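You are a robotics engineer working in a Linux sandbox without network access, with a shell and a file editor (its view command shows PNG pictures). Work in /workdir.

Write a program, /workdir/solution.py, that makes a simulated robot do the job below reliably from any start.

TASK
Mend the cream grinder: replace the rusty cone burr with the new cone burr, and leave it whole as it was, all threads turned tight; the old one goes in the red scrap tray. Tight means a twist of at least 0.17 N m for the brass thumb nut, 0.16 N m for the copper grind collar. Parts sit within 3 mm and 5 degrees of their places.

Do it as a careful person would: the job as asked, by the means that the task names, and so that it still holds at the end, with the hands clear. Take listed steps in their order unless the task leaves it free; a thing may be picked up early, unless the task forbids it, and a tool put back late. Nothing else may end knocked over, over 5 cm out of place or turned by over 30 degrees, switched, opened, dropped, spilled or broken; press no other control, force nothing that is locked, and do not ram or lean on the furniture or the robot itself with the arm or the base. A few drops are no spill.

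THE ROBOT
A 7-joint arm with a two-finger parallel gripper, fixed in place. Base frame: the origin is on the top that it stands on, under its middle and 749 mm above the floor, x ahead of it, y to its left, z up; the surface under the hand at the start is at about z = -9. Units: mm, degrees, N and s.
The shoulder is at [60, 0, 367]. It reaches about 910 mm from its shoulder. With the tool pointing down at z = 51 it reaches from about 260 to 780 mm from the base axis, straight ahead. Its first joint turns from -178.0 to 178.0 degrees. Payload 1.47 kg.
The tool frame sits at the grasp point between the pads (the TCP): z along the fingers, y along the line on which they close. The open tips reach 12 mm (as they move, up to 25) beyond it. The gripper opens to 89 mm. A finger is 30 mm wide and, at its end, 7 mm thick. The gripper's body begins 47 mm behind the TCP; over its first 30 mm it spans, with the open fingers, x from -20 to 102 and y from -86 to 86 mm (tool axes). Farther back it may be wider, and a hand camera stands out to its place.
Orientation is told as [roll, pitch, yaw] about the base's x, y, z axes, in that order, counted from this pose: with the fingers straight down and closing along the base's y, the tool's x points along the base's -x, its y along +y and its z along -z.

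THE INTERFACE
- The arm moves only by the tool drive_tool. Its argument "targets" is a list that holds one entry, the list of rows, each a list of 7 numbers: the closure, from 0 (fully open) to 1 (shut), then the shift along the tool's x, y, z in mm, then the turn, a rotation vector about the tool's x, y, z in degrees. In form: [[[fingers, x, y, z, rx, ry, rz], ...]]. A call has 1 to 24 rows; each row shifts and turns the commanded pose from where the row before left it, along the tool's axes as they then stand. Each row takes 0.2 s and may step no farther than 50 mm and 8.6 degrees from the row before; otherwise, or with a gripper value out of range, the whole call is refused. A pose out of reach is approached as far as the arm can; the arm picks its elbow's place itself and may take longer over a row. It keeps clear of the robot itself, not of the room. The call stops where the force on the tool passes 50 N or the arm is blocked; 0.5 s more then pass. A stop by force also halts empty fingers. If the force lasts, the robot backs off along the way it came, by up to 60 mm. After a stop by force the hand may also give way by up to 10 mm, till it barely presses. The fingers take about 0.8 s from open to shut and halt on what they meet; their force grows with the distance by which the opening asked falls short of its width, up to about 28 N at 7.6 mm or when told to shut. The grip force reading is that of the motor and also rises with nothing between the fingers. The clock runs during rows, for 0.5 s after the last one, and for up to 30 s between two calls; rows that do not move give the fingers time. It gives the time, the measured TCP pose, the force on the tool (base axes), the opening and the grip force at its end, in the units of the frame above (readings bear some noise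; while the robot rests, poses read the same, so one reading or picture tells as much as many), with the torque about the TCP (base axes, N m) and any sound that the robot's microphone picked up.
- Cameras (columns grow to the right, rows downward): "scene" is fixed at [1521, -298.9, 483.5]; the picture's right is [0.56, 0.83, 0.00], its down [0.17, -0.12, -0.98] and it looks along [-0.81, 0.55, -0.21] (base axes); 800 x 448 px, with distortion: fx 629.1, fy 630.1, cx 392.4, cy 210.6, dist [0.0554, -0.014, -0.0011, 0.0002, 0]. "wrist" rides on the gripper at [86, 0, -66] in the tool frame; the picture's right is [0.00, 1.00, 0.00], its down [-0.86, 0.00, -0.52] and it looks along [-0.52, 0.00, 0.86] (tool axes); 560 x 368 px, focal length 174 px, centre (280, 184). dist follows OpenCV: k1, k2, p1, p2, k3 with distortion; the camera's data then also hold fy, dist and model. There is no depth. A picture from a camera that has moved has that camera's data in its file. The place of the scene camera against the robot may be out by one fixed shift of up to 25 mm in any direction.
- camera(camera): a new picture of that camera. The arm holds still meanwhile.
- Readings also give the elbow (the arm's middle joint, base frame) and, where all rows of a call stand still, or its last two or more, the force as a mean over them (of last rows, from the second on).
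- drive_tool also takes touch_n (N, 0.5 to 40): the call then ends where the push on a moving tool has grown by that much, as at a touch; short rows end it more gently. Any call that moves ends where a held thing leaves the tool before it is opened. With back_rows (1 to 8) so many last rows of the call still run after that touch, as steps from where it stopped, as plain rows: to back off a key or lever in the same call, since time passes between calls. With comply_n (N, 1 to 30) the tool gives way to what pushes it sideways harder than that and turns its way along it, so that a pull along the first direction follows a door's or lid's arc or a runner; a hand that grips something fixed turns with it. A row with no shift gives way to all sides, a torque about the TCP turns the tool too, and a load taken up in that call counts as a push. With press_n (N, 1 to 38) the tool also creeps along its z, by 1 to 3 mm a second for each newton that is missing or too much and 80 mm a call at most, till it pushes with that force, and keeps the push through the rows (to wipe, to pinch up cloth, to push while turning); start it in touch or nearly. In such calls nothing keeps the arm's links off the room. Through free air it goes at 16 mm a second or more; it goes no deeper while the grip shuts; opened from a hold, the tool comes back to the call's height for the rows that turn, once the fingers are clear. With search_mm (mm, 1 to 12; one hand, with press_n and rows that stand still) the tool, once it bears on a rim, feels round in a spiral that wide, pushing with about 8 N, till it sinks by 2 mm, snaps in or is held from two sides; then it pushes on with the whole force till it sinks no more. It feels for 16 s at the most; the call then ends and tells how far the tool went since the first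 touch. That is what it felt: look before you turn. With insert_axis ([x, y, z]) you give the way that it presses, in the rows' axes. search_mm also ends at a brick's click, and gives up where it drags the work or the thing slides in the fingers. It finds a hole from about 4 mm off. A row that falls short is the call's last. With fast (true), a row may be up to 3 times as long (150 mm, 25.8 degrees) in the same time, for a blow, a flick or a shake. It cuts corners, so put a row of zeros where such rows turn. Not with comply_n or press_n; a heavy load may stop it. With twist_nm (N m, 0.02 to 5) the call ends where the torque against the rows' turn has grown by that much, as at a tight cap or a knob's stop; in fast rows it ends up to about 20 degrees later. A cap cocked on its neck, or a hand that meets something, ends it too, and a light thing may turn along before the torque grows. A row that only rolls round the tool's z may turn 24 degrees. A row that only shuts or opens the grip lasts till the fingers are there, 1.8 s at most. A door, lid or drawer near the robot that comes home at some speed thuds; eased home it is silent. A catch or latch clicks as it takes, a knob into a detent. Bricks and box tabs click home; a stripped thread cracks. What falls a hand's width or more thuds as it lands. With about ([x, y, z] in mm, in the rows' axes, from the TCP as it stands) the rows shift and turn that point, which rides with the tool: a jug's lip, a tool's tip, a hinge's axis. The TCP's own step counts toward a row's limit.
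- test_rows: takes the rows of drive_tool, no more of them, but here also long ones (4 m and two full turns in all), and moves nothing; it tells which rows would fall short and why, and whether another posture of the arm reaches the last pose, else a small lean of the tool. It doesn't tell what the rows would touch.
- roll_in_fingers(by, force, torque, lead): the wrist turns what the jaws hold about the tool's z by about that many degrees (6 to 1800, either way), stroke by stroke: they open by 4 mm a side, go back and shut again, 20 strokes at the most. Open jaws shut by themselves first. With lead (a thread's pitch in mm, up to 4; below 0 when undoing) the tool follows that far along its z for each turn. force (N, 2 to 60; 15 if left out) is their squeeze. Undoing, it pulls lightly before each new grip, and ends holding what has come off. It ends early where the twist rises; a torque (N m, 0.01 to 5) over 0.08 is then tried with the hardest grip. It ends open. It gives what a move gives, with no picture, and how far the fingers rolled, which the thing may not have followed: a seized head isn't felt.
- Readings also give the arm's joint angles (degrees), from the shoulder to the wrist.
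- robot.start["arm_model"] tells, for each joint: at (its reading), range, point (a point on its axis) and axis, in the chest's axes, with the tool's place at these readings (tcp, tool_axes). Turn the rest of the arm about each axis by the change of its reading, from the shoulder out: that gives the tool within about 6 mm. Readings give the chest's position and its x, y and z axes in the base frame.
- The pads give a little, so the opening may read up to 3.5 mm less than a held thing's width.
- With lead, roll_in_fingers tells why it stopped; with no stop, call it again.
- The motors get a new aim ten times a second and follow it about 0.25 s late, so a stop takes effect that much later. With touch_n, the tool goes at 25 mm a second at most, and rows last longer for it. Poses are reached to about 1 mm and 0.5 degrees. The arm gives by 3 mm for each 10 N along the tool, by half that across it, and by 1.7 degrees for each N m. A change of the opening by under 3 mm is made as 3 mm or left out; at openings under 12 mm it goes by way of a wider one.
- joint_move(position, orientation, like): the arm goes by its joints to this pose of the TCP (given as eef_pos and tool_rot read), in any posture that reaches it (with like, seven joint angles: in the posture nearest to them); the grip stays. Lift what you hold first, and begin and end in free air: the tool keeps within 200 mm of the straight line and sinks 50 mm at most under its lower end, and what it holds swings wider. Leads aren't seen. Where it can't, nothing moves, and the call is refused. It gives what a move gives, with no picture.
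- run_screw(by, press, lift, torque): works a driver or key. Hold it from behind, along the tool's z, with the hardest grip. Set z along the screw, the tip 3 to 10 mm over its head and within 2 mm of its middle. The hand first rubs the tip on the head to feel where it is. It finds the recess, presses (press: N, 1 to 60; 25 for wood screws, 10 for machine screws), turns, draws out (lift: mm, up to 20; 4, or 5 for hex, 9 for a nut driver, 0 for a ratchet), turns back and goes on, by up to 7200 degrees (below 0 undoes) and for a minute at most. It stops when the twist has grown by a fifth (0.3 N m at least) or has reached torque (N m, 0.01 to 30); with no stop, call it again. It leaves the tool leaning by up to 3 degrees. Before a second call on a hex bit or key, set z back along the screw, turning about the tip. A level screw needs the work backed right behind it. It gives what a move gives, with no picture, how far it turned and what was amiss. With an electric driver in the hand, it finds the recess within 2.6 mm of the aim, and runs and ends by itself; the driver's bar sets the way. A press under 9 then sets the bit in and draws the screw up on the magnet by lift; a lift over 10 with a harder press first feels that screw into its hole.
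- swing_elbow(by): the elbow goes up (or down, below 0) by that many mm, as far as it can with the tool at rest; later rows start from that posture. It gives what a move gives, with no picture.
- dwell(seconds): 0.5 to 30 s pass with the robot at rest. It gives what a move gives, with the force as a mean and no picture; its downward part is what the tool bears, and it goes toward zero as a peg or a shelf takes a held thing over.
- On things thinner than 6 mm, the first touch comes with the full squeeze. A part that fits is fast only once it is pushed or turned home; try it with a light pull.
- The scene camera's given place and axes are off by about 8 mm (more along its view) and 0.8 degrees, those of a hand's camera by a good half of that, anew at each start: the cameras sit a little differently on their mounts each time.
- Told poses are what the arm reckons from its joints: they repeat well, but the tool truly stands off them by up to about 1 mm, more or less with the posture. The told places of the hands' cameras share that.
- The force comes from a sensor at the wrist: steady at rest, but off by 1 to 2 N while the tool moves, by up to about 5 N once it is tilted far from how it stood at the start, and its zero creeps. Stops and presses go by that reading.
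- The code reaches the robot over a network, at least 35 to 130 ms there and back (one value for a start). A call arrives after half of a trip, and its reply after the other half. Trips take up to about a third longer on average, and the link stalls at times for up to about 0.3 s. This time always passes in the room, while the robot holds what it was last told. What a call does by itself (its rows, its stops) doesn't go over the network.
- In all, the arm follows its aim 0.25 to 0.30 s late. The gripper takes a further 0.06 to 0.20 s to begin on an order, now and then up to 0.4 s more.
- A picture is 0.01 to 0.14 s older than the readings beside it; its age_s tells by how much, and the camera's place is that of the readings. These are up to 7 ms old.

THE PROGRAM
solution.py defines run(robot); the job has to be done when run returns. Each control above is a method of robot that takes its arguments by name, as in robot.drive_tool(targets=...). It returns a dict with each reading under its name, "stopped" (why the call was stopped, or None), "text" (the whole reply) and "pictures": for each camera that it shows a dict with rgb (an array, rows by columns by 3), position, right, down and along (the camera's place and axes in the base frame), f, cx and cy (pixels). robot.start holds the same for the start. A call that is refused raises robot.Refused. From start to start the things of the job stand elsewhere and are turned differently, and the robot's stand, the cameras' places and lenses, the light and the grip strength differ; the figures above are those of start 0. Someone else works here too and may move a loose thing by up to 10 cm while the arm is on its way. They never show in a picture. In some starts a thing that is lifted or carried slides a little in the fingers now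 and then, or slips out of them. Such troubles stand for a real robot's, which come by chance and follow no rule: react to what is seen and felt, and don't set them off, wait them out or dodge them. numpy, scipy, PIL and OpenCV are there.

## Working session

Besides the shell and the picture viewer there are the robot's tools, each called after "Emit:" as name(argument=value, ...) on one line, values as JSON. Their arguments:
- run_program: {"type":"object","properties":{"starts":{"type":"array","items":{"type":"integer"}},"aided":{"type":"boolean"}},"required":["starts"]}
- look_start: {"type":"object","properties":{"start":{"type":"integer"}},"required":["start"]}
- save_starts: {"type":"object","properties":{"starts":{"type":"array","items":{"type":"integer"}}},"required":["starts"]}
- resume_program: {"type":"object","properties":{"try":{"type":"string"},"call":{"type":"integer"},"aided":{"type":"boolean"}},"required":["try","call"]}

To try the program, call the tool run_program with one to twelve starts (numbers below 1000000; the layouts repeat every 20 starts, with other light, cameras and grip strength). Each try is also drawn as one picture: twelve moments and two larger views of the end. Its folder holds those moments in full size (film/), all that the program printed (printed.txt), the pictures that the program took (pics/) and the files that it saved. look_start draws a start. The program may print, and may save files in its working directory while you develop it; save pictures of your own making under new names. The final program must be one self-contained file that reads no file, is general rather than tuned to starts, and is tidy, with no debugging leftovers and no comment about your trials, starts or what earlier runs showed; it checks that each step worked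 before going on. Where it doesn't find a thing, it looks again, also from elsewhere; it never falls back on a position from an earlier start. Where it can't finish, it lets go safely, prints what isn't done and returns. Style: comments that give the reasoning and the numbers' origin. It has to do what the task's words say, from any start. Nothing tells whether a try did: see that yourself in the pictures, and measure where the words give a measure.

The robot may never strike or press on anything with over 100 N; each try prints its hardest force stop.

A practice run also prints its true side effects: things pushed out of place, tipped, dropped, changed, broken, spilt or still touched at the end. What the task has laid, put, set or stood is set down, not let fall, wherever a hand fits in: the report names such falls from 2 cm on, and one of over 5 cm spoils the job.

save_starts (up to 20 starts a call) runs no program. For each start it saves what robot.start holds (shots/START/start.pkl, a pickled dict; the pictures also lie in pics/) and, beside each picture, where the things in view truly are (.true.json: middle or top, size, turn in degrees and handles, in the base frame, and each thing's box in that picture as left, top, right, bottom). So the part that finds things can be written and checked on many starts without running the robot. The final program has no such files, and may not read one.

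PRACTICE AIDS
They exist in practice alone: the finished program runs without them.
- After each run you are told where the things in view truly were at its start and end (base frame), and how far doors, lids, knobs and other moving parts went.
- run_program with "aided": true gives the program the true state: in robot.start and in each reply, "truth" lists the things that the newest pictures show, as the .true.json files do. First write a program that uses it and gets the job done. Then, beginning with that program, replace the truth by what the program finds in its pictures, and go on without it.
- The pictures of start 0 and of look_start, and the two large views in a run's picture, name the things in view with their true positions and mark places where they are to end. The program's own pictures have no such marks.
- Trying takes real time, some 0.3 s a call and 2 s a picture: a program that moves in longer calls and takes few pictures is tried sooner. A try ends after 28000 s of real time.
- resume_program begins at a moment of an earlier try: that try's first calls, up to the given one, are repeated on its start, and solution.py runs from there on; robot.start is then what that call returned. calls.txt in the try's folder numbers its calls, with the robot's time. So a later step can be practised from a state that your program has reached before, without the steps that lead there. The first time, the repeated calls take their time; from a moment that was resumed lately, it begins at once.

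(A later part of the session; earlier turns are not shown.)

View /workdir/runs/049_start113/film.png

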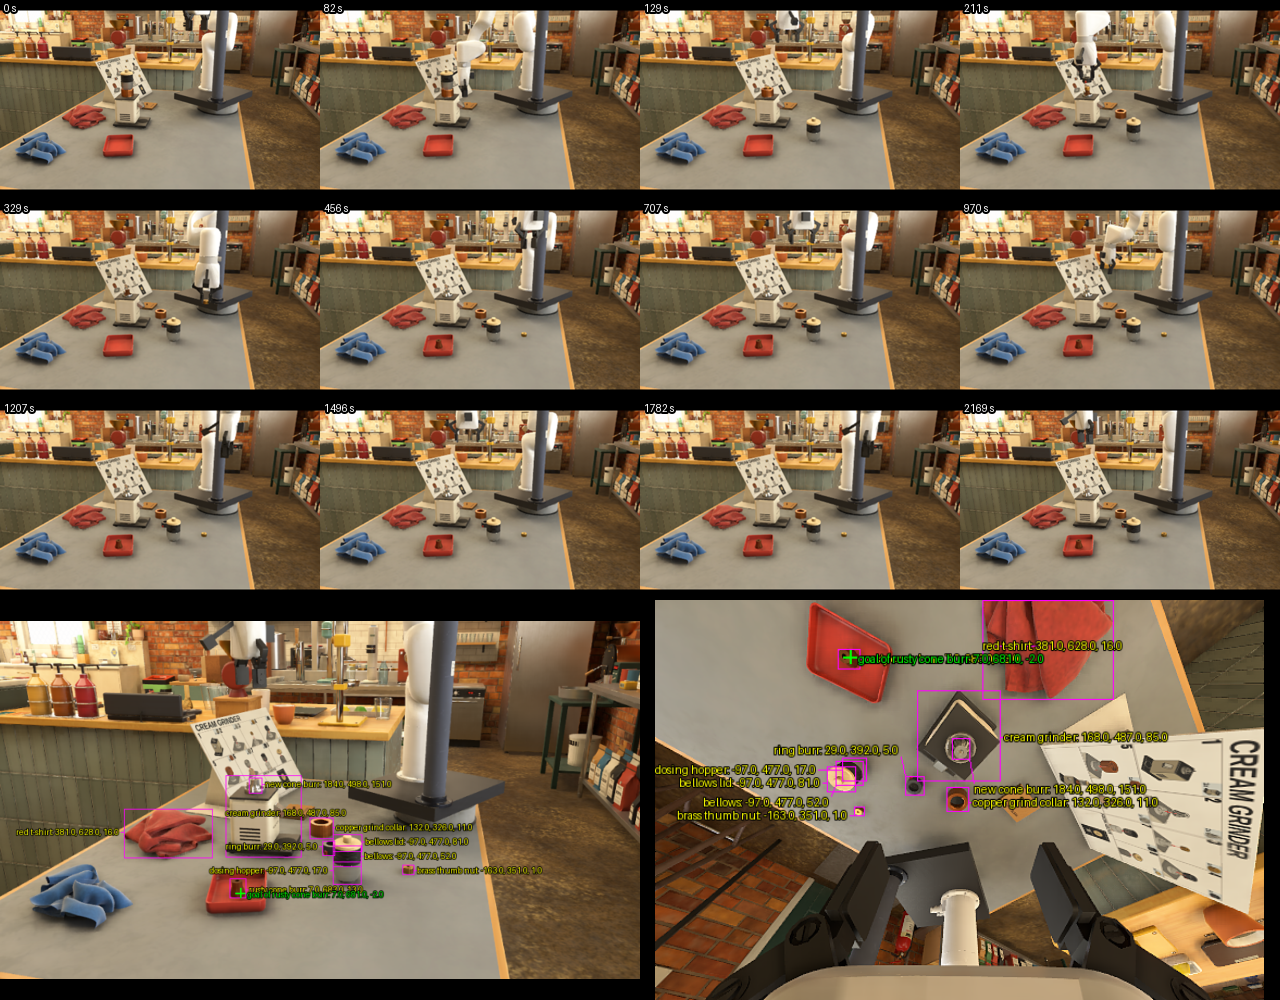

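View /workdir/runs/049_start119/film.png

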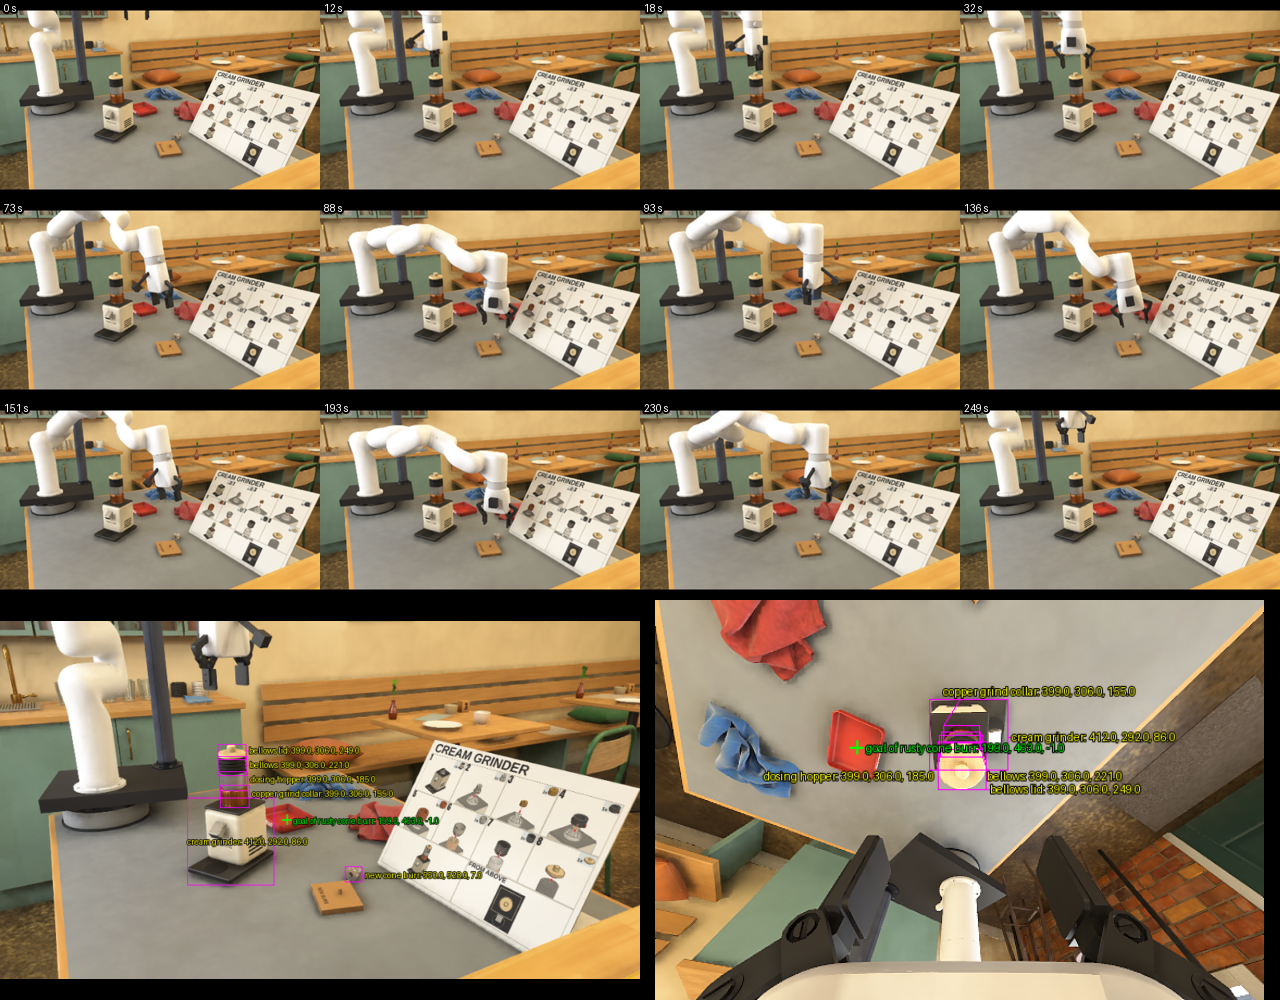

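```bash
cd /workdir/dev; cat src/20_vision.py src/30_things.py
```

```text
# ---------------------------------------------------------------- pictures and round shapes

def sample(image, pixels, method=cv2.INTER_LINEAR):
    """The image's values at any array of (column, row) places; zero outside it."""
    flat = pixels.reshape(-1, 2).astype(np.float32)
    padded = np.resize(flat, (len(flat) // 1024 + 1, 1024, 2))
    values = cv2.remap(image, padded, None, method).reshape(-1, *image.shape[2:])
    return values[:len(flat)].reshape(pixels.shape[:-1] + image.shape[2:])


class View:
    """A picture together with the place of its camera."""

    def __init__(self, picture, mount=np.zeros(6), arm=None):
        self.picture = picture
        self.rgb = np.asarray(picture["rgb"], np.float32)
        self.remount(mount)
        self.open = np.zeros(self.rgb.shape[:2], np.float32)  # 1 where the hand hides nothing
        self.open[2:-2, 2:-2] = 1
        if arm is not None:
            self.mask_hand(arm)
        smooth = cv2.GaussianBlur(self.rgb, (0, 0), 0.6)
        self.dx = cv2.Scharr(smooth, cv2.CV_32F, 1, 0) / 32
        self.dy = cv2.Scharr(smooth, cv2.CV_32F, 0, 1) / 32
        xx, yy, xy = (self.dx ** 2).sum(-1), (self.dy ** 2).sum(-1), (self.dx * self.dy).sum(-1)
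        # Most of a picture is plain, so a low quantile of the slopes is its grain.
        self.grain = float(np.sqrt(np.quantile(xx + yy, 0.3))) + 0.4
        # Edge directions as doubled angles, of length 1 wherever the edge is clear.
        # Contrast is left out on purpose: on shiny parts it changes with every view.
        # Only the crest of a slope counts, which leaves out soft shadows.
        slope = np.sqrt(xx + yy)
        crest = np.clip((slope / (cv2.GaussianBlur(slope, (0, 0), 2) + 0.01) - 0.95) / 0.35, 0, 1)
        self.directions = np.dstack([xx - yy, 2 * xy]) * (crest / (xx + yy + (3 * self.grain) ** 2))[..., None]

    def remount(self, mount):
        """Correct the told place by a shift and a turn in the camera's own axes."""
        told = np.column_stack([self.picture[key] for key in ("right", "down", "along")])
        self.eye = np.asarray(self.picture["position"], float) + told @ mount[:3]
        self.axes = told @ rot(mount[3:])

    def squashed(self, centre, direction, ratio):
        """The same picture, with a camera that shows round things squeezed to this ratio."""
        squeeze = np.eye(3) + (ratio - 1) * np.outer(direction, direction)
        view = copy.copy(self)
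        view.eye, view.axes = centre + np.linalg.solve(squeeze, self.eye - centre), squeeze @ self.axes
        return view

    def mask(self, points):
        """Leave out of account what lies behind the hull of these points."""
        points = points[(points - self.eye) @ self.axes[:, 2] > 10]
        if len(points):
            cv2.fillConvexPoly(self.open, cv2.convexHull(np.rint(self.project(points)).astype(np.int32)), 0)

    def drop_border(self, corners):
        """Forget the edges along a known border."""
        if ((corners - self.eye) @ self.axes[:, 2] > 10).all():
            cv2.polylines(self.directions, [np.rint(self.project(corners)).astype(np.int32)], True, (0, 0), 4)

    def drop_long_edges(self, length, near):
        """Forget straight edges longer than `length` mm (at the point `near`): no small part has them."""
        least = length * self.picture["f"] / np.linalg.norm(near - self.eye)
        lines = cv2.createLineSegmentDetector().detect(self.rgb[..., 0].astype(np.uint8))[0]
        for start, end in np.rint(() if lines is None else lines).astype(int).reshape(-1, 2, 2):
            if np.linalg.norm(end - start) > least:
                cv2.line(self.directions, start.tolist(), end.tolist(), (0, 0), 3)

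    def mask_hand(self, arm):
        tip, half = tip_reach(arm.opening), arm.opening / 2
        for side in (-1, 1):
            for front, back, inner, outer in ((0, 14, 0, 8), (11, 46, 0, 16), (44, 72, -1, 45)):
                box = lattice([-16, 16], side * (half + np.array([inner, outer])), [tip - front + 1, tip - back])
                self.mask(arm.p + box @ arm.axes.T)
        self.open[-45:] = 0  # the gripper's body

    def project(self, points):
        cam = self.picture
        local = (points - self.eye) @ self.axes
        depth = np.maximum(local[..., 2], 1e-3)
        x, y = np.clip(local[..., 0] / depth, -9, 9), np.clip(local[..., 1] / depth, -9, 9)
        if "dist" in cam:
            k1, k2, p1, p2, k3 = cam["dist"]
            r = np.minimum(x * x + y * y, 1.0)  # the polynomial folds back far outside the picture
            gain = 1 + k1 * r + k2 * r ** 2 + k3 * r ** 3
            x, y = (x * gain + 2 * p1 * x * y + p2 * (r + 2 * x * x),
                    y * gain + 2 * p2 * x * y + p1 * (r + 2 * y * y))
        return np.stack([cam["cx"] + cam["f"] * x, cam["cy"] + cam.get("fy", cam["f"]) * y], -1) - 0.5

    def sees(self, points):
        return sample(self.open, self.project(points)) > 0.99

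    def colours(self, points):
        return sample(self.rgb, self.project(points))

    def busyness(self, radius, near):
        """For each pixel, how full of edges a patch of that radius (mm, at the point `near`) is."""
        size = 0.6 * radius * self.picture["f"] / np.linalg.norm(near - self.eye)
        return cv2.GaussianBlur(np.linalg.norm(self.directions, axis=-1), (0, 0), size)

    def edge_places(self, points, tangents):
        """Pixels of edge points, and the normals of their edges in the picture."""
        pixels = self.project(points)
        along = unit(self.project(points + 0.1 * tangents) - pixels)
        return pixels, along[..., ::-1] * [1, -1]

    def follows(self, points, tangents):
        """For each edge point, how well the picture's edges run along it (-1 to 1)."""
        pixels, normals = self.edge_places(points, tangents)
        found, nx, ny = sample(self.directions * self.open[..., None], pixels), normals[..., 0], normals[..., 1]
        return found[..., 0] * (nx * nx - ny * ny) + found[..., 1] * 2 * nx * ny

    def nearest_edges(self, pixels, normals, reach):
        """Where an edge of the right direction lies along each normal, and its weight."""
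        steps = np.arange(-reach - 1, reach + 1.01, 0.25)
        places = pixels[:, None] + normals[:, None] * steps[:, None]
        dx, dy = sample(self.dx, places, cv2.INTER_CUBIC), sample(self.dy, places, cv2.INTER_CUBIC)
        nx, ny = normals[:, 0, None, None], normals[:, 1, None, None]
        across = np.linalg.norm(dx * nx + dy * ny, axis=-1)
        clear = np.maximum(across - 1.5 * np.linalg.norm(dy * nx - dx * ny, axis=-1), 0)
        peaks = (across == ndimage.maximum_filter1d(across, 5)) & (abs(steps) <= reach)
        merit = peaks * np.sqrt(clear) * np.exp(-(steps / reach) ** 2)
        index = np.arange(len(pixels)), merit.argmax(1)
        crest = np.maximum(across - 0.7 * across[index][:, None], 1e-6)
        crest *= abs(steps - steps[index[1], None]) <= 1
        offsets = (crest * steps).sum(1) / crest.sum(1)
        strength = (peaks * clear)[index] ** 2
        return pixels + normals * offsets[:, None], strength / (strength + (3 * self.grain) ** 2)


@dataclass
class Pose:
    """Where a round part is: the middle of its foot and the direction of its axis."""
    foot: np.ndarray
    axis: np.ndarray

    @classmethod
    def upright(cls, foot):
        return cls(np.asarray(foot, float), UP)

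    @property
    def tilt(self):
        return angle_between(self.axis, UP)

    def at(self, height):
        return self.foot + height * self.axis

    def frame(self):
        side = unit(np.cross(EY if abs(self.axis[1]) < 0.9 else EX, self.axis))
        return np.column_stack([side, np.cross(self.axis, side), self.axis])

    def seen_from(self, p, axes):
        return Pose((self.foot - p) @ axes, self.axis @ axes)

    def carried_by(self, p, axes):
        return Pose(p + axes @ self.foot, axes @ self.axis)


class Shape:
    """A solid of revolution: closed profiles of (radius, height), and the rims that show as edges."""

    CELL = 0.25

    def __init__(self, profiles, rims, fluted=False):
        self.fluted = fluted
        self.profiles = [np.array(profile, float) for profile in profiles]
        self.rims = np.array(rims, float)
        self.corners = np.vstack(self.profiles)
        self.radius, self.height = self.corners.max(0)
        self.solid = np.zeros((int(self.height / self.CELL) + 5, int(self.radius / self.CELL) + 3), np.uint8)
        for profile in self.profiles:
            cv2.fillPoly(self.solid, [np.rint(profile / self.CELL + [0, 2]).astype(np.int32)], 1)
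        self.solid = cv2.erode(self.solid, np.ones((3, 3), np.uint8))

    def contains(self, points):
        """Which of these points, given in the shape's own frame, lie inside its body."""
        rows = np.rint(points[..., 2] / self.CELL + 2).astype(int).clip(0, self.solid.shape[0] - 1)
        columns = np.rint(np.hypot(points[..., 0], points[..., 1]) / self.CELL).astype(int)
        return self.solid[rows, columns.clip(0, self.solid.shape[1] - 1)] > 0

    def hides(self, points, eye):
        rays = points[:, None] + unit(eye - points)[:, None] * np.arange(0.7, 70, 0.9)[:, None]
        return self.contains(rays).any(1)

    def outline(self, pose, eye, spacing=1.2, around=(), flutes=False):
        """Points and tangents of the edges that show from `eye`, past the (shape, pose) pairs `around`."""
        frame = pose.frame()
        local_eye = (eye - pose.foot) @ frame
        points, tangents = [], []
        for radius, height in self.rims:
            angles = np.linspace(0, 360, max(int(2 * np.pi * radius / spacing), 16), endpoint=False)
            points.append(radius * compass(angles) + height * UP)
            tangents.append(compass(angles + 90))
        for profile in self.profiles:
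            # Profiles run up their outer side, and only that has a silhouette.
            for (r0, h0), (r1, h1) in zip(profile, profile[1:]):
                slope = (r1 - r0) / max(h1 - h0, 1e-6)
                cosine = (r0 + slope * (local_eye[2] - h0)) / max(np.hypot(*local_eye[:2]), 1e-6)
                if h1 - h0 < 3 or abs(cosine) > 0.9:
                    continue
                rises = np.arange(spacing / 2, h1 - h0, spacing)[:, None]
                # Flutes show as streaks anywhere between the two silhouettes.
                for side in np.linspace(-1, 1, 7 if flutes else 2):
                    out = compass(bearing(local_eye) + side * np.degrees(np.arccos(cosine)))
                    points.append((r0 + slope * rises) * out + (h0 + rises) * UP)
                    tangents.append(np.tile(unit(slope * out + UP), (len(rises), 1)))
        points, tangents = np.vstack(points), np.vstack(tangents)
        # Points crowd where an edge runs toward the eye, so they are thinned out there.
        lengths = np.linalg.norm(np.cross(tangents, unit(points - local_eye)), axis=1)
        kept = np.diff(np.floor(np.cumsum(lengths)), prepend=-1) > 0
        points, tangents = points[kept], tangents[kept]
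        shown = ~self.hides(points, local_eye)
        points, tangents = pose.foot + points @ frame.T, tangents @ frame.T
        for shape, place in around:
            shown &= ~shape.hides((points - place.foot) @ place.frame(), (eye - place.foot) @ place.frame())
        return points[shown], tangents[shown]

    def surface(self, pose):
        """Points on the rims of the whole profile, which span the part's hull."""
        rings = self.corners[:, :1, None] * compass(np.arange(0, 360, 20)) + self.corners[:, 1:, None] * UP
        return pose.foot + rings.reshape(-1, 3) @ pose.frame().T

    def agreement(self, pose, views, shifts=np.zeros((1, 3)), blur=0.0, around=()):
        """How well the pictures' edges follow the outline (0 to 1), for each shift of the pose."""
        total, count = np.zeros(len(shifts)), np.zeros(len(shifts))
        expected = 0
        for view in views:
            points, tangents = self.outline(pose, view.eye, 1.2 + 1.5 * blur, around, self.fluted)
            nx, ny = view.edge_places(points, tangents)[1].T
            field = cv2.GaussianBlur(view.directions, (0, 0), blur) if blur else view.directions
            field = np.dstack([field * view.open[..., None], view.open])
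            found = sample(field, view.project(points + shifts[:, None]))
            total += found[..., 0] @ (nx * nx - ny * ny) + found[..., 1] @ (2 * nx * ny)
            count += found[..., 2].sum(1)
            expected += len(points)
        # Streaks cover only some of a fluted surface, so less is asked of it.
        return (1.5 if self.fluted else 1) * total / np.maximum(count, 0.6 * expected + 1)

    def matches(self, pose, view, reach, around=()):
        """Outline points paired with the edges found near them: (points, normals, pixels, weights)."""
        points, tangents = self.outline(pose, view.eye, around=around)
        seen = view.sees(points)
        if not seen.any():
            return points[seen], np.zeros((0, 2)), np.zeros((0, 2)), np.zeros(0)
        pixels, normals = view.edge_places(points[seen], tangents[seen])
        return (points[seen], normals, *view.nearest_edges(pixels, normals, reach))

    def refine(self, pose, views, shifts, turns=(), around=(), reaches=(2.5, 2, 1.5, 1.25)):
        """Fit the pose to the edges. It may change by about the given shift and turn vectors."""
        shifts, turns = np.reshape(shifts, (-1, 3)), np.reshape(turns, (-1, 3))
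        start, middle = pose, pose.at(self.height / 2)

        def motion(amounts):
            turn = rot(amounts[len(shifts):] @ turns)
            return middle + amounts[:len(shifts)] @ shifts - turn @ middle, turn

        amounts = np.zeros(len(shifts) + len(turns))
        for reach in reaches:
            shift, turn = motion(amounts)
            pairs = [self.matches(start.carried_by(shift, turn), view, reach, around) for view in views]
            pairs = [((points - shift) @ turn, *rest) for points, *rest in pairs]

            def errors(trial):
                shift, turn = motion(trial)
                return np.concatenate([trial] + [edge_errors(view, points @ turn.T + shift, *rest, reach)
                                                 for view, (points, *rest) in zip(views, pairs)])

            amounts = least_squares(errors, amounts, max_nfev=12).x
        return start.carried_by(*motion(amounts))


def stacked(pieces):
    """One shape made of (shape, rise) pieces on a common axis."""
    return Shape([profile + [0, rise] for shape, rise in pieces for profile in shape.profiles],
                 np.vstack([shape.rims + [0, rise] for shape, rise in pieces]))


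def edge_errors(view, points, normals, pixels, weights, reach):
    """Distances of points from their edges, flattened so that wrong pairs count little."""
    scale = reach / 3.5
    gaps = ((view.project(points) - pixels) * normals).sum(1) / scale
    return np.sign(gaps) * scale * np.sqrt(weights * np.log1p(gaps ** 2))
< truncated lines 281-465 >
...e)
    points = rims + 0.25 * (pose.at(part.shape.height / 2) - rims)
    rgb = np.vstack([view.colours(points)[view.sees(points)] for view in views])
    return float(part.colour.fits(rgb, grey).mean()) if len(rgb) else 0.0


def is_whole(part, pose, views, grey):
    """A pile has much the same outline without its lid, so the lid has to show by its colour."""
    return not part.pieces or colour_share(LID, Pose(pose.at(LID.seat - part.seat), pose.axis), views, grey) > 0.3


def promising(part, views, spots, near):
    """Those spots at which every view that shows them has enough edges for the part to be there."""
    middles = spots + part.shape.height / 2 * UP
    seen = np.array([view.sees(middles) for view in views])
    busy = np.array([sample(view.busyness(part.shape.radius, near), view.project(middles)) for view in views])
    return spots[seen.any(0) & ((busy > 0.05) | ~seen).all(0)]


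def search_part(part, views, grey, spots, tilts=(0,), around=()):
    """Poses in which the part may rest on one of `spots`, best first, as (score, pose)."""
    shape, guesses = part.shape, []
    radii, rises = shape.corners[:, 0], shape.corners[:, 1] - shape.height / 2
    tiles = np.unique(np.floor(spots / [50, 50, 25]), axis=0, return_inverse=True)[1].ravel()
    for tile in np.unique(tiles):  # within a tile the outline is much the same
        members = spots[tiles == tile]
        centre = members.mean(0)
        for tilt in np.radians(tilts):
            lift = (radii * np.sin(tilt) - rises * np.cos(tilt)).max()
            for yaw in np.linspace(0, 360, int(20 * np.sin(tilt)) + 1, endpoint=False):
                axis = np.sin(tilt) * compass(yaw) + np.cos(tilt) * UP
                pose = Pose(centre + lift * UP - shape.height / 2 * axis, axis)
                scores = shape.agreement(pose, views, members - centre, 1.0, around)
                pose = Pose(pose.foot + members[scores.argmax()] - centre, axis)
                guesses.append((scores.max() * min(1, 0.3 + colour_share(part, pose, views, grey)), pose))
    chosen, found = [], []
    for _, pose in sorted(guesses, key=lambda guess: -guess[0]):
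        if len(chosen) < 12 and sum(level_distance(pose.foot, other.foot) < 30 for other in chosen) < 4:
            chosen.append(pose)
    for pose in chosen:
        pose = shape.refine(pose, views, np.diag([3, 3, 1.5]), 5 * pose.frame().T[:2], around, (3, 2, 1.5))
        score = shape.agreement(pose, views, around=around)[0]
        found.append((score * min(1, 0.4 + colour_share(part, pose, views, grey)), pose))
    return sorted(found, key=lambda result: -result[0])


def place_panel(views, maps, panel, spots, margin, half_turn=False):
    """Where a rectangle is that `maps` mark inside its border but not outside: (score, origin, yaw)."""
    ticks = np.linspace(-0.85, 0.85, 6)
    border = np.vstack([lattice(ticks, [-1, 1]), lattice([-1, 1], ticks)])
    fields = [np.dstack([marks * view.open, view.open]) for view, marks in zip(views, maps)]

    def marked(origins, yaw, outset):
        points = panel[0] + border @ (panel[1:] + outset * unit(panel[1:]))
        points = origins[:, None] + points @ rot(UP * yaw).T
        total = sum(sample(field, view.project(points)) for view, field in zip(views, fields)).sum(1)
        return total[:, 0] / np.maximum(total[:, 1], 0.7 * len(border))

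    yaws, turn = np.arange(0, 180 if half_turn else 360, 10.0), 10.0
    for _ in range(4):
        scores = np.array([marked(spots, yaw, -margin) - marked(spots, yaw, margin) for yaw in yaws])
        rows, columns = np.nonzero(scores > scores.max() - 0.01)
        middle = len(rows) // 2
        score, origin, yaw = scores.max(), spots[columns[middle]], yaws[rows[middle]]
        steps = np.linspace(-1, 1, 7)
        if len(spots) > 1:
            spots = origin + margin * lattice(steps, steps, [0])
        yaws, turn, margin = yaw + turn * steps, turn / 2, max(margin / 2, 4)
    return score, origin, yaw


class Bench:
    """What is where: the table, the things on it, the grinder and its parts."""

    CELL = 6.0

    def __init__(self, views, axis):
        self.z = axis[2]  # of the table's top
        self.grey = table_colour(views)
        self.axis = axis  # where the grinder's axis meets the table
        self.yaw = self.grinder_yaw(views)
        self.fitted = dict.fromkeys((RUSTY, *COVERING), 0.0)  # part: how far it stands over its seat
        self.loose = {}   # part: pose, for those that lie about
        self.lost = {}    # part: where it last was, for those that have to be looked for
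        self.spent = []   # places at which setting a part down has failed
        self.panels = {}  # name: (origin, yaw), for tray, card and leaflet
        ticks = np.arange(-700, 701, self.CELL)
        self.cells = (axis + lattice(ticks, ticks, [0])).reshape(len(ticks), len(ticks), 3)
        self.views = []
        self.take_in(views)

    def grinder_yaw(self, views):
        not_table = [1 - TABLE_GREY.fits(view.rgb, self.grey) for view in views]
        return place_panel(views, not_table, rectangle(BASE_SIZE, 8, (0, -BASE_AHEAD)), self.axis[None], 10)[2]

    def refine_yaw(self, view):
        """The straight edges of the top plate give the grinder's turn to half a degree."""
        yaws = self.yaw + np.arange(-25, 25, 0.25)
        outward = compass(yaws[:, None] + np.arange(0, 360, 90))[:, None, :, None]
        along = np.cross(UP, outward)
        edges = outward * np.arange(41, 52, 0.3)[:, None, None, None] + along * np.linspace(-40, 40, 27)[:, None]
        scores = view.follows(self.axis + PLATE_TOP * UP + edges, along).mean(-1).max(1).mean(1)
        if scores.max() > 0.5:
            self.yaw = yaws[scores.argmax()]

    def find_panel(self, name, views):
        """Note where the tray, the card or the leaflet is. False if these views do not show it."""
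        colour, panel, margin, least = PANELS[name]
        maps = [ndimage.grey_closing(colour.fits(view.rgb, self.grey), 7) for view in views]  # fills in print
        stride = int(margin / self.CELL)
        spots = self.cells[::stride, ::stride].reshape(-1, 3)
        spots = spots[sum(sample(marks, view.project(spots)) for view, marks in zip(views, maps)) > 0.5]
        if len(spots) < 2:
            return False
        score, origin, yaw = place_panel(views, maps, panel, spots, margin, name != "leaflet")
        if score > least:
            self.panels[name] = origin, yaw
        return score > least

    def take_in(self, views):
        """Map the bare table, and look for the panels that are still missing."""
        self.views += views
        bare = sum(view.sees(self.cells) * TABLE_GREY.fits(view.colours(self.cells), self.grey)
                   for view in self.views)
        patches = ndimage.label(ndimage.binary_opening(bare > 0))[0]
        self.bare = patches == np.bincount(patches[patches > 0]).argmax()
        outline = cv2.convexHull(np.argwhere(self.bare)[:, ::-1].astype(np.int32))
        self.table_top = cv2.fillConvexPoly(np.zeros(self.bare.shape, np.uint8), outline, 1) > 0
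        for name in PANELS:
            if name not in self.panels:
                self.find_panel(name, self.views)

    def leaflet_points(self):
        origin, yaw = self.panels["leaflet"]
        points = LEAFLET_PANEL[0] + lattice(*[np.linspace(-1, 1, 15)] * 2) @ LEAFLET_PANEL[1:]
        return origin + points @ rot(UP * yaw).T

    def lookup(self, grid, x, y):
        first = self.cells[0, 0]
        return sample(grid.astype(np.float32), np.stack([y - first[1], x - first[0]], -1) / self.CELL)

    def seat(self, part):
        return Pose.upright(self.axis + part.seat * UP)

    def may_be_fitted(self, part):
        """Whether all that belongs under a part is on the grinder, or is lost along with it."""
        return sum(RANK[other] < RANK[part] for other in (*self.fitted, *self.lost)) == RANK[part] >= len(self.fitted)

    def lose(self, part, near):
        self.forget(part)
        self.lost[part] = near

    def forget(self, part):
        for record in (self.fitted, self.loose, self.lost):
            record.pop(part, None)

    def note(self, part, pose):
        """Record where a part has been seen, which may be back on the grinder."""
        self.forget(part)
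        rise = part.shape.surface(pose)[:, 2].max() - self.seat(part).at(part.shape.height)[2]
        if level_distance(pose.foot, self.axis) < 3 and pose.tilt < 5 and -3 < rise < part.thread + 3:
            self.fitted[part] = float(np.clip(rise, 0, part.thread))
            for other in [other for other in self.lost if other in PILE.pieces and RANK[other] < RANK[part]]:
                self.note(other, self.seat(other))  # nothing else could be holding it up
        else:
            self.loose[part] = pose

    def stack(self):
        """The neck and the parts that are now on it, as one shape standing on the top plate."""
        pieces = [(part.shape, part.seat + rise - PLATE_TOP) for part, rise in self.fitted.items()]
        return stacked([(NECK, 0), *pieces]), Pose.upright(self.axis + PLATE_TOP * UP)

    def stack_top(self):
        return self.z + PLATE_TOP + self.stack()[0].height

    def body_points(self):
        return self.axis + lattice([-45, 45], [-45, 45], [25, PLATE_TOP]) @ rot(UP * self.yaw).T

    def base_corners(self, height):
        signs = np.array([(1, 1, 1), (1, 1, -1), (1, -1, -1), (1, -1, 1)])
        return self.axis + signs @ rectangle(BASE_SIZE, height, (0, -BASE_AHEAD)) @ rot(UP * self.yaw).T

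    def known_heights(self, without=None):
        """A height map of the things whose shape and place are known."""
        heights, z = HeightMap(self.z), self.z
        heights.add_box((0, 40), 0, (280, 340), 105)  # the robot's own plate,
        heights.add_post(SHOULDER, 70, 430)           # its column
        heights.add_post((-100, 170), 45, 2000)       # and its mast
        heights.add_box(self.axis - BASE_AHEAD * compass(self.yaw + 90), self.yaw, BASE_SIZE, z + 14)
        heights.add_box(self.axis - 30 * compass(self.yaw + 90), self.yaw, (36, 90), z + 125)  # the spout
        heights.add_box(self.axis, self.yaw, (98, 98), z + PLATE_TOP)
        heights.add_post(self.axis, NECK.radius, z + NECK_TOP)
        heights.add_post(self.axis, 3, z + PLATE_TOP + NECK.height)
        for part, rise in self.fitted.items():
            if part is not without:
                radius = part.shape.radius if part is LID else part.width / 2
                heights.add_post(self.axis, radius, z + part.seat + rise + part.shape.height)
        if "tray" in self.panels:
            u, v = heights.local(*self.panels["tray"])
            outside = np.maximum(abs(u) - TRAY_SIZE[0] / 2, abs(v) - TRAY_SIZE[1] / 2)
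            heights.add(outside < 3, z + np.where(outside > -10, TRAY_RIM, TRAY_FLOOR))
        if "card" in self.panels:
            heights.add_box(*self.panels["card"], CARD_SIZE, z + CARD_TOP)
            heights.add_post(self.panels["card"][0], 5, z + 2 * CARD_TOP)  # its peg
        if "leaflet" in self.panels:
            u, v = heights.local(*self.panels["leaflet"])
            heights.add((abs(u) < 212) & (abs(v - 97) < 99), z + np.minimum(267, 10 + 1.7 * v))
        for part, pose in self.loose.items():
            if part is not without:
                points, middle = part.shape.surface(pose), pose.at(part.shape.height / 2)
                heights.add_post(middle, level_distance(points, middle).max(), points[:, 2].max())
        return heights

    def clutter(self, heights):
        """The cells of a height map where something unknown, such as cloth, covers the table."""
        known = ndimage.binary_dilation(heights.top > self.z + 1, iterations=4)
        covered = (self.lookup(self.table_top & ~self.bare, heights.x, heights.y) > 0.5) & ~known
        return cv2.morphologyEx(covered.astype(np.uint8), cv2.MORPH_OPEN, np.ones((15, 15), np.uint8)) > 0

    def heights(self, without=None):
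        """A height map of all that the arm has to keep clear of, with safe guesses for the unknown."""
        heights = self.known_heights(without)
        clutter = ndimage.binary_dilation(self.clutter(heights), iterations=3)
        if without in self.loose:  # round a part that lies there, the fingers feel their way
            clutter &= np.hypot(*heights.local(self.loose[without].foot, 0)) > without.shape.radius + 55
        heights.add(clutter, self.z + 70)
        off_table = self.lookup(self.table_top, heights.x, heights.y) < 0.5
        beyond = cv2.distanceTransform(off_table.astype(np.uint8), cv2.DIST_L2, 5) * heights.CELL
        heights.add(beyond > 45, self.z + 200)   # a counter may stand beside the table,
        heights.add(beyond > 170, self.z + 900)  # and anything at all on that
        for part, near in self.lost.items():
            piled = RANK[part] >= RANK[PILE]
            if piled:  # the pieces may still stand on one another there
                heights.add_post(near, PILE.shape.radius, min(near[2], self.z + PILE.shape.height))
            if piled or level_distance(near, self.axis) < 120:  # it may be perched on the grinder
                heights.add_post(self.axis, 55, max(self.stack_top(), self.z + part.seat) + part.shape.height + 20)
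        return heights

    def supports(self, near, radius):
        """Spots about a point on which a part may rest, and those from which it may lean on a step."""
        heights = self.known_heights()
        steps = np.arange(-radius, radius + 0.1, 3.0)
        spots = at_height(near, 0) + lattice(steps, steps, [0])
        spots = spots[self.lookup(self.table_top, *spots.T[:2]) > 0.5]
        highest, lowest, step = (heights.lookup(grid, spots)[:, None] for grid in (
            heights.widened(4), ndimage.minimum_filter(heights.top, 7), heights.widened(28)))
        on_cloth = spots[heights.lookup(self.clutter(heights), spots)]
        leaning = (spots + lowest * UP)[(step - lowest > 4).ravel()]
        cushioned = [on_cloth + (self.z + depth) * UP for depth in (12, 24)]
        return np.vstack([spots + highest * UP, leaning, *cushioned]), leaning

    def free_spots(self, room, elbow_room, near, without=None):
        """Bare places in easy reach, `room` from anything and `elbow_room` from what is tall, nearest first."""
        heights = self.heights(without)
        tops = heights.lookup(heights.top, self.cells) - self.z
        good = ndimage.distance_transform_edt(self.bare & (tops < 1)) * self.CELL > room
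        good &= ndimage.distance_transform_edt(tops < 80) * self.CELL > elbow_room
        good &= abs(level_distance(self.cells, SHOULDER) - 470) < 150
        for spot in self.spent:
            good &= level_distance(self.cells, spot) > 60
        spots, spaced = self.cells[good], []
        while len(spots):
            spaced.append(spots[level_distance(spots, near).argmin()])
            spots = spots[level_distance(spots, spaced[-1]) > 50]
        return spaced
```

```bash
cd /workdir/dev; cat src/40_look.py
```

```text
# ---------------------------------------------------------------- looking and getting about

# Least agreement of outline and picture that counts as seeing a thing. The real
# thing scores 0.45 to 0.9, chance edges seldom as much as 0.3.
GRINDER_SCORE, PART_SCORE = 0.33, 0.32


class Lookout:
    """Carries the hand camera about and keeps the picture of the bench up to date."""

    OVERHEAD = 395.0  # a height for the TCP that clears everything on the table

    def __init__(self, robot):
        self.robot, self.arm = robot, Arm(robot)
        self.mount = np.zeros(6)
        self.bench = None
        self.held, self.in_hand = None, None  # the part in the fingers and its pose in the tool's frame

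    def look(self):
        return View(self.robot.camera(camera="wrist")["pictures"]["wrist"], self.mount, self.arm)

    def hull(self, opening):
        """Points on the hand and its load, with the fingers anywhere on their way to this opening."""
        if self.held:
            return np.vstack([hand_points(self.arm.opening), self.held.shape.surface(self.in_hand)])
        return np.vstack([hand_points(each) for each in set(np.linspace(self.arm.opening, opening, 3).round())])

    def planner(self, without=None):
        return Planner(self.arm, self.bench.heights(without))

    def held_pose(self):
        return self.in_hand.carried_by(self.arm.p, self.arm.axes)

    def check_hold(self):
        """If the fingers have lost their part, note where, and say so."""
        arm, part = self.arm, self.held
        thud, arm.thud = arm.thud, False
        if not part or part in self.bench.lost:
            return
        # As a pile falls, the fingers may catch one of its upper pieces, and then only the sound tells.
        if "left the tool" in arm.stopped or arm.opening < part.width - part.squash - 7 or part.pieces and thud:
            self.bench.lose(part, arm.p)
            if not part.pieces:
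                self.held = None
            raise Trouble(f"the {part.name} slipped out of the fingers")

    def follow(self, way):
        """Go along a planned way; slowly with a part, so that it is not flung if it slips. True on arrival."""
        self.arm.through(way, pace=20 if self.held else ROW_SHIFT, rest=1)
        self.check_hold()
        arrived = self.arm.is_at(*way[-1]) and not self.arm.stopped
        self.arm.settle()
        if "force" in self.arm.stopped:
            raise Trouble("the hand met something on its way")
        return arrived

    def right_elbow(self, goal, goal_axes):
        """Bring the arm into its plain posture for a pose, high up on that side of the robot.

        Moves by rows let the elbow wander off sideways, most of all on long ways and as the hand leans over.
        """
        arm, planner, toward = self.arm, self.planner(), azimuth(goal)
        p = at_height(SHOULDER + 400 * compass(toward), self.OVERHEAD)
        way = planner.route(p, hand(toward - np.clip(arm.wound, -110, 110)), self.hull(arm.opening))
        if way:
            self.follow(way)
            if arm.p[2] > self.OVERHEAD - 20:
                with suppress(Trouble):  # the present posture may still do
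                    arm.swing_to(p, goal_axes if planner.reaches(p, goal_axes) else hand(toward))

    def travel(self, poses, opening=FULL_OPENING, margin=8.0):
        """Go to the first of these poses that has a clear way; empty fingers go to `opening`. False if none has."""
        arm, planner, hull = self.arm, self.planner(), self.hull(opening)
        berth = 22 if self.held else 14  # a carried part may slide down the fingers
        may_swing = not (self.held and self.held.pieces)  # a pile would not stay upright
        tries = 4  # the arm halts by itself short of its own mast, which is not foreseen here

        def way_to(p, axes):
            way = planner.route(p, axes, hull, berth)
            return way if way and arm.can_follow(way) else None

        for p, axes in poses:
            if not (tries and planner.allows(p, axes, hull, margin)):
                continue
            awkward = (abs(arm.q[2]) > 55 or abs(azimuth(p) - azimuth(arm.p)) > 50
                       or angle_between(axes[:, 2], arm.axes[:, 2]) > 40 or "blocked" in arm.stopped)
            way = None if may_swing and awkward and not self.held else way_to(p, axes)
            if may_swing and not way:
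                self.right_elbow(p, axes)
                may_swing, way = False, way_to(p, axes)
            if way:
                if not self.held:
                    arm.set_opening(opening)
                if self.follow(way):
                    return True
                tries -= 1
        return False

    def look_at(self, point, distance, side):
        """A view of a point from about `distance` beyond the TCP, with the camera on that side of it."""
        choices = [(further + 1.5 * abs(lean) + 0.7 * abs(aside), further, aside, lean)
                   for further in (0, 30, 60, 100, 150) for aside in (0, -20, 20, -45, 45)
                   for lean in (0, 12, 24, 36, -12, -24) if abs(side + aside) <= 140]
        heights, poses = self.bench.known_heights(), []
        for _, further, aside, lean in sorted(choices):
            axes = hand(azimuth(point) + side + aside, outward_lean(point, lean))
            p = point - axes @ [15, 0, distance + further]
            sight_line = np.linspace(point, p + axes @ CAMERA, 20)[5:]
            if (sight_line[:, 2] > heights.lookup(heights.top, sight_line)).all():
                poses.append((p, axes))
        return self.look() if self.travel(poses, margin=15) else None

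    def look_round(self, point, distance):
        """Views of a point from three sides."""
        sides = np.array([-115, 0, 115]) * (1 if self.arm.wound > 0 else -1)
        return [view for view in (self.look_at(point, distance, side) for side in sides) if view]

    def spot_lid(self, views):
        """The likeliest place of the grinder's lid in uncalibrated views, as (score, pose)."""
        grey = table_colour(views)
        spots = lattice(np.arange(-700, 820, 4), np.arange(-760, 760, 4), [LID.seat - 5])
        spots = spots[abs(level_distance(spots, SHOULDER) - 480) < 260]
        found = [(0.0, None)]
        for view in views:
            tan = view.sees(spots + 16 * UP) & (LID.colour.fits(view.colours(spots + 16 * UP), grey) > 0)
            found += search_part(LID, [view], grey, spots[tan])[:1]
        return max(found, key=lambda result: result[0])

    def turn_overhead(self, point):
        """Three views from high over a point, which between them show the whole table."""
        side = -120 if self.arm.q[6] > 0 else 120
        self.arm.swing_to(at_height(point, self.OVERHEAD), hand(azimuth(point) + side))
        views = [self.look()]
        for _ in range(2):
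            self.arm.roll(side, rest=1)
            views.append(self.look())
        return views

    def find_grinder(self):
        """Get above the grinder. The rough pose of its lid, and the views from there."""
        score, lid = self.spot_lid([View(self.robot.start["pictures"]["wrist"], arm=self.arm)])
        vantages = [SHOULDER + 420 * compass(toward) for toward in (azimuth(self.arm.p), 20, -50, 90)]
        for _ in range(8):
            if score < 0.36 and not vantages:
                break
            above = lid.foot if score >= 0.36 else vantages.pop(0)
            views = self.turn_overhead(above)
            score, lid = self.spot_lid(views)
            if score > 0.55 and level_distance(lid.foot, above) < 50:
                return calibrate(LID.shape, lid, 6.0, views)[1], views
        raise Trouble("the grinder is nowhere to be seen")

    def survey(self):
        """Find the grinder, calibrate the hand camera on its lid, and map the table."""
        arm = self.arm
        lid, views = self.find_grinder()
        # The camera tells heights only roughly, so the shut fingers feel for the lid's knob.
        knob = lid.at(LID.shape.height + tip_reach(0))
        arm.set_opening(0)
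        arm.through([(at_height(knob, self.OVERHEAD), arm.aim_axes), (knob + 22 * UP, arm.aim_axes)], rest=5)
        if arm.move(knob - 25 * UP, pace=2, touch_n=2.5):
            raise Trouble("the grinder's lid is not where it was seen")
        lid = Pose.upright(at_height(lid.foot, arm.p[2] - tip_reach(0) - LID.shape.height))
        arm.move(arm.aim + 25 * UP)
        arm.set_opening(FULL_OPENING)
        way_round = -np.sign(arm.wound)
        for side, offset in ((120, (0, 0, 60)), (40, (30, 35, 65)), (-40, (70, -20, 65)), (-120, (0, 0, 60))):
            axes = hand(azimuth(lid.foot) + side * way_round)
            arm.move(lid.foot - axes @ offset, axes, rest=4)
            views.append(self.look())
        mount, lid = calibrate(LID.shape, lid, 0.05, views)
        if min(LID.shape.agreement(lid, [view])[0] for view in views) < 0.4:
            raise Trouble("the grinder moved while it was being measured")
        self.mount, self.bench = mount, Bench(views, lid.foot - LID.seat * UP)
        self.find_panels()

    def find_panels(self):
        """Look from high over each side of the grinder for the tray, the card and the leaflet."""
        bench = self.bench
        for toward in (0, 180, 90, -90):
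            if len(bench.panels) < len(PANELS):
                bench.take_in(self.look_round(bench.axis + 220 * compass(bench.yaw + toward), 300))
        if "tray" not in bench.panels:
            raise Trouble("the scrap tray is nowhere to be seen")

    def fit_upright(self, shape, pose, views, radius):
        """The best upright pose within `radius` of the given one, and its score."""
        step = max(1.0, radius / 45)
        steps = np.arange(-radius, radius + 0.1, step)
        shifts = lattice(steps, steps, [0])
        pose = Pose.upright(pose.foot + shifts[shape.agreement(pose, views, shifts, 0.4 + 0.3 * step).argmax()])
        pose = shape.refine(pose, views, [2 * EX, 2 * EY, 0.1 * UP], reaches=(1.5, 1.25))
        return pose, shape.agreement(pose, views)[0]

    def sight_grinder(self, view, slack=0.0):
        """Measure the grinder's axis afresh, if it is off by more than `slack`. False if it is not as expected."""
        bench = self.bench
        if self.held:
            view.mask(self.held.shape.surface(self.held_pose()))
        pose, score = self.fit_upright(*bench.stack(), [view], 5)
        if score < GRINDER_SCORE:
            return False
        # Single sightings scatter by half a millimetre, so small changes are averaged.
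        change = at_height(pose.foot, bench.z) - bench.axis
        if np.linalg.norm(change) > slack:
            bench.axis = bench.axis + change * (0.6 if np.linalg.norm(change) < 1.2 else 1)
            bench.refine_yaw(view)
        return True

    def follow_grinder(self):
        """Look for the grinder about its last place, since someone may have moved it."""
        bench = self.bench
        shape, pose = bench.stack()
        for radius in (135, 12):
            views = self.look_round(pose.at(shape.height), 110)
            pose, score = self.fit_upright(shape, pose, views, radius)
        if score < GRINDER_SCORE:
            raise Trouble("the grinder is not as it was left")
        bench.axis = at_height(pose.foot, bench.z)
        bench.yaw = bench.grinder_yaw(views)

    def resting_places(self, part, views, near, radius):
        """Scored poses of the part, on whatever it may rest on about a point, best first."""
        bench, found = self.bench, []
        for view in views:
            view.drop_long_edges(part.shape.height + 25, near)
            for height in (2, 12):  # the corners of the grinder's black base pass for a dark part on its side
                view.drop_border(bench.base_corners(height))
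            if "leaflet" in bench.panels:
                view.mask(bench.leaflet_points())
            for other, pose in bench.loose.items():
                view.mask(other.shape.surface(pose))
        if bench.may_be_fitted(part) and level_distance(near, bench.axis) < radius + 10:
            steps, top = np.arange(-12, 13, 2), max(bench.stack_top() - bench.z, part.seat + 9)
            spots = bench.axis + lattice(steps, steps, np.arange(part.seat, top + 3, 3))
            found += search_part(part, views, bench.grey, spots, (0, 20), [bench.stack()])
        resting, leaning = bench.supports(near, radius)
        riding = (resting + np.reshape(part.perches, (-1, 1, 1)) * UP).reshape(-1, 3)
        for low, high in ((PLATE_TOP - 1, NECK_TOP + 1), (-1, 90)):  # on the grinder, then round it
            for spots, tilts, weight in ((resting, (0, *part.lying), 1), (riding, (0,), 1), (leaning, (30, 60), 0.88)):
                spots = spots[(spots[:, 2] > bench.z + low) & (spots[:, 2] < bench.z + high)]
                results = search_part(part, views, bench.grey, promising(part, views, spots, near), tilts)
                found += [(weight * score, pose) for score, pose in results]
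            for view in views:
                view.mask(bench.body_points())
        return sorted(found, key=lambda result: -result[0])

    def examine(self, part, near):
        """Look closely from three sides and note the part's pose. False if it is not there."""
        views = self.look_round(near, 55 + part.shape.radius)
        self.bench.lose(part, self.bench.lost.get(part, near))
        found = self.resting_places(part, views, near, 24) if len(views) > 1 else []
        if found and found[0][0] > PART_SCORE and is_whole(part, found[0][1], views, self.bench.grey):
            self.bench.note(part, found[0][1])
        return part not in self.bench.lost

    def find(self, part):
        """If a part is lost, search for it, first about where it last was and then all over the table."""
        bench, near, tried = self.bench, self.bench.lost.get(part), []
        if near is None:
            return
        if level_distance(near, bench.axis) < 30:
            with suppress(Trouble):  # the mishap may have shifted the grinder, or the part may hide it
                self.follow_grinder()
            if self.examine(part, at_height(bench.axis, max(bench.stack_top(), bench.z + part.seat))):
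                return
        places = at_height(near, bench.z) + 220 * lattice(range(-5, 6), range(-5, 6), [0])
        places = places[(bench.lookup(bench.table_top, *places.T[:2]) > 0.5)
                        & (abs(level_distance(places, SHOULDER) - 500) < 350)]
        places = sorted((place for place in places if abs(azimuth(place) - azimuth(bench.axis)) < 90),
                        key=lambda place: level_distance(place, near))
        for place in places[:1] if part.pieces else places:  # a pile does not get far in one piece
            over_plate = PLATE_TOP * (level_distance(place, bench.axis) < 70)
            views = self.look_round(place + over_plate * UP, 185 - over_plate / 2)
            for score, pose in self.resting_places(part, views, place, 150)[:6] if len(views) > 1 else []:
                middle = pose.at(part.shape.height / 2)
                if score > 0.75 * PART_SCORE and all(np.linalg.norm(middle - other) > 20 for other in tried):
                    tried.append(middle)
                    if self.examine(part, middle):
                        return
        raise Trouble(f"the {part.name} is nowhere to be seen")
```

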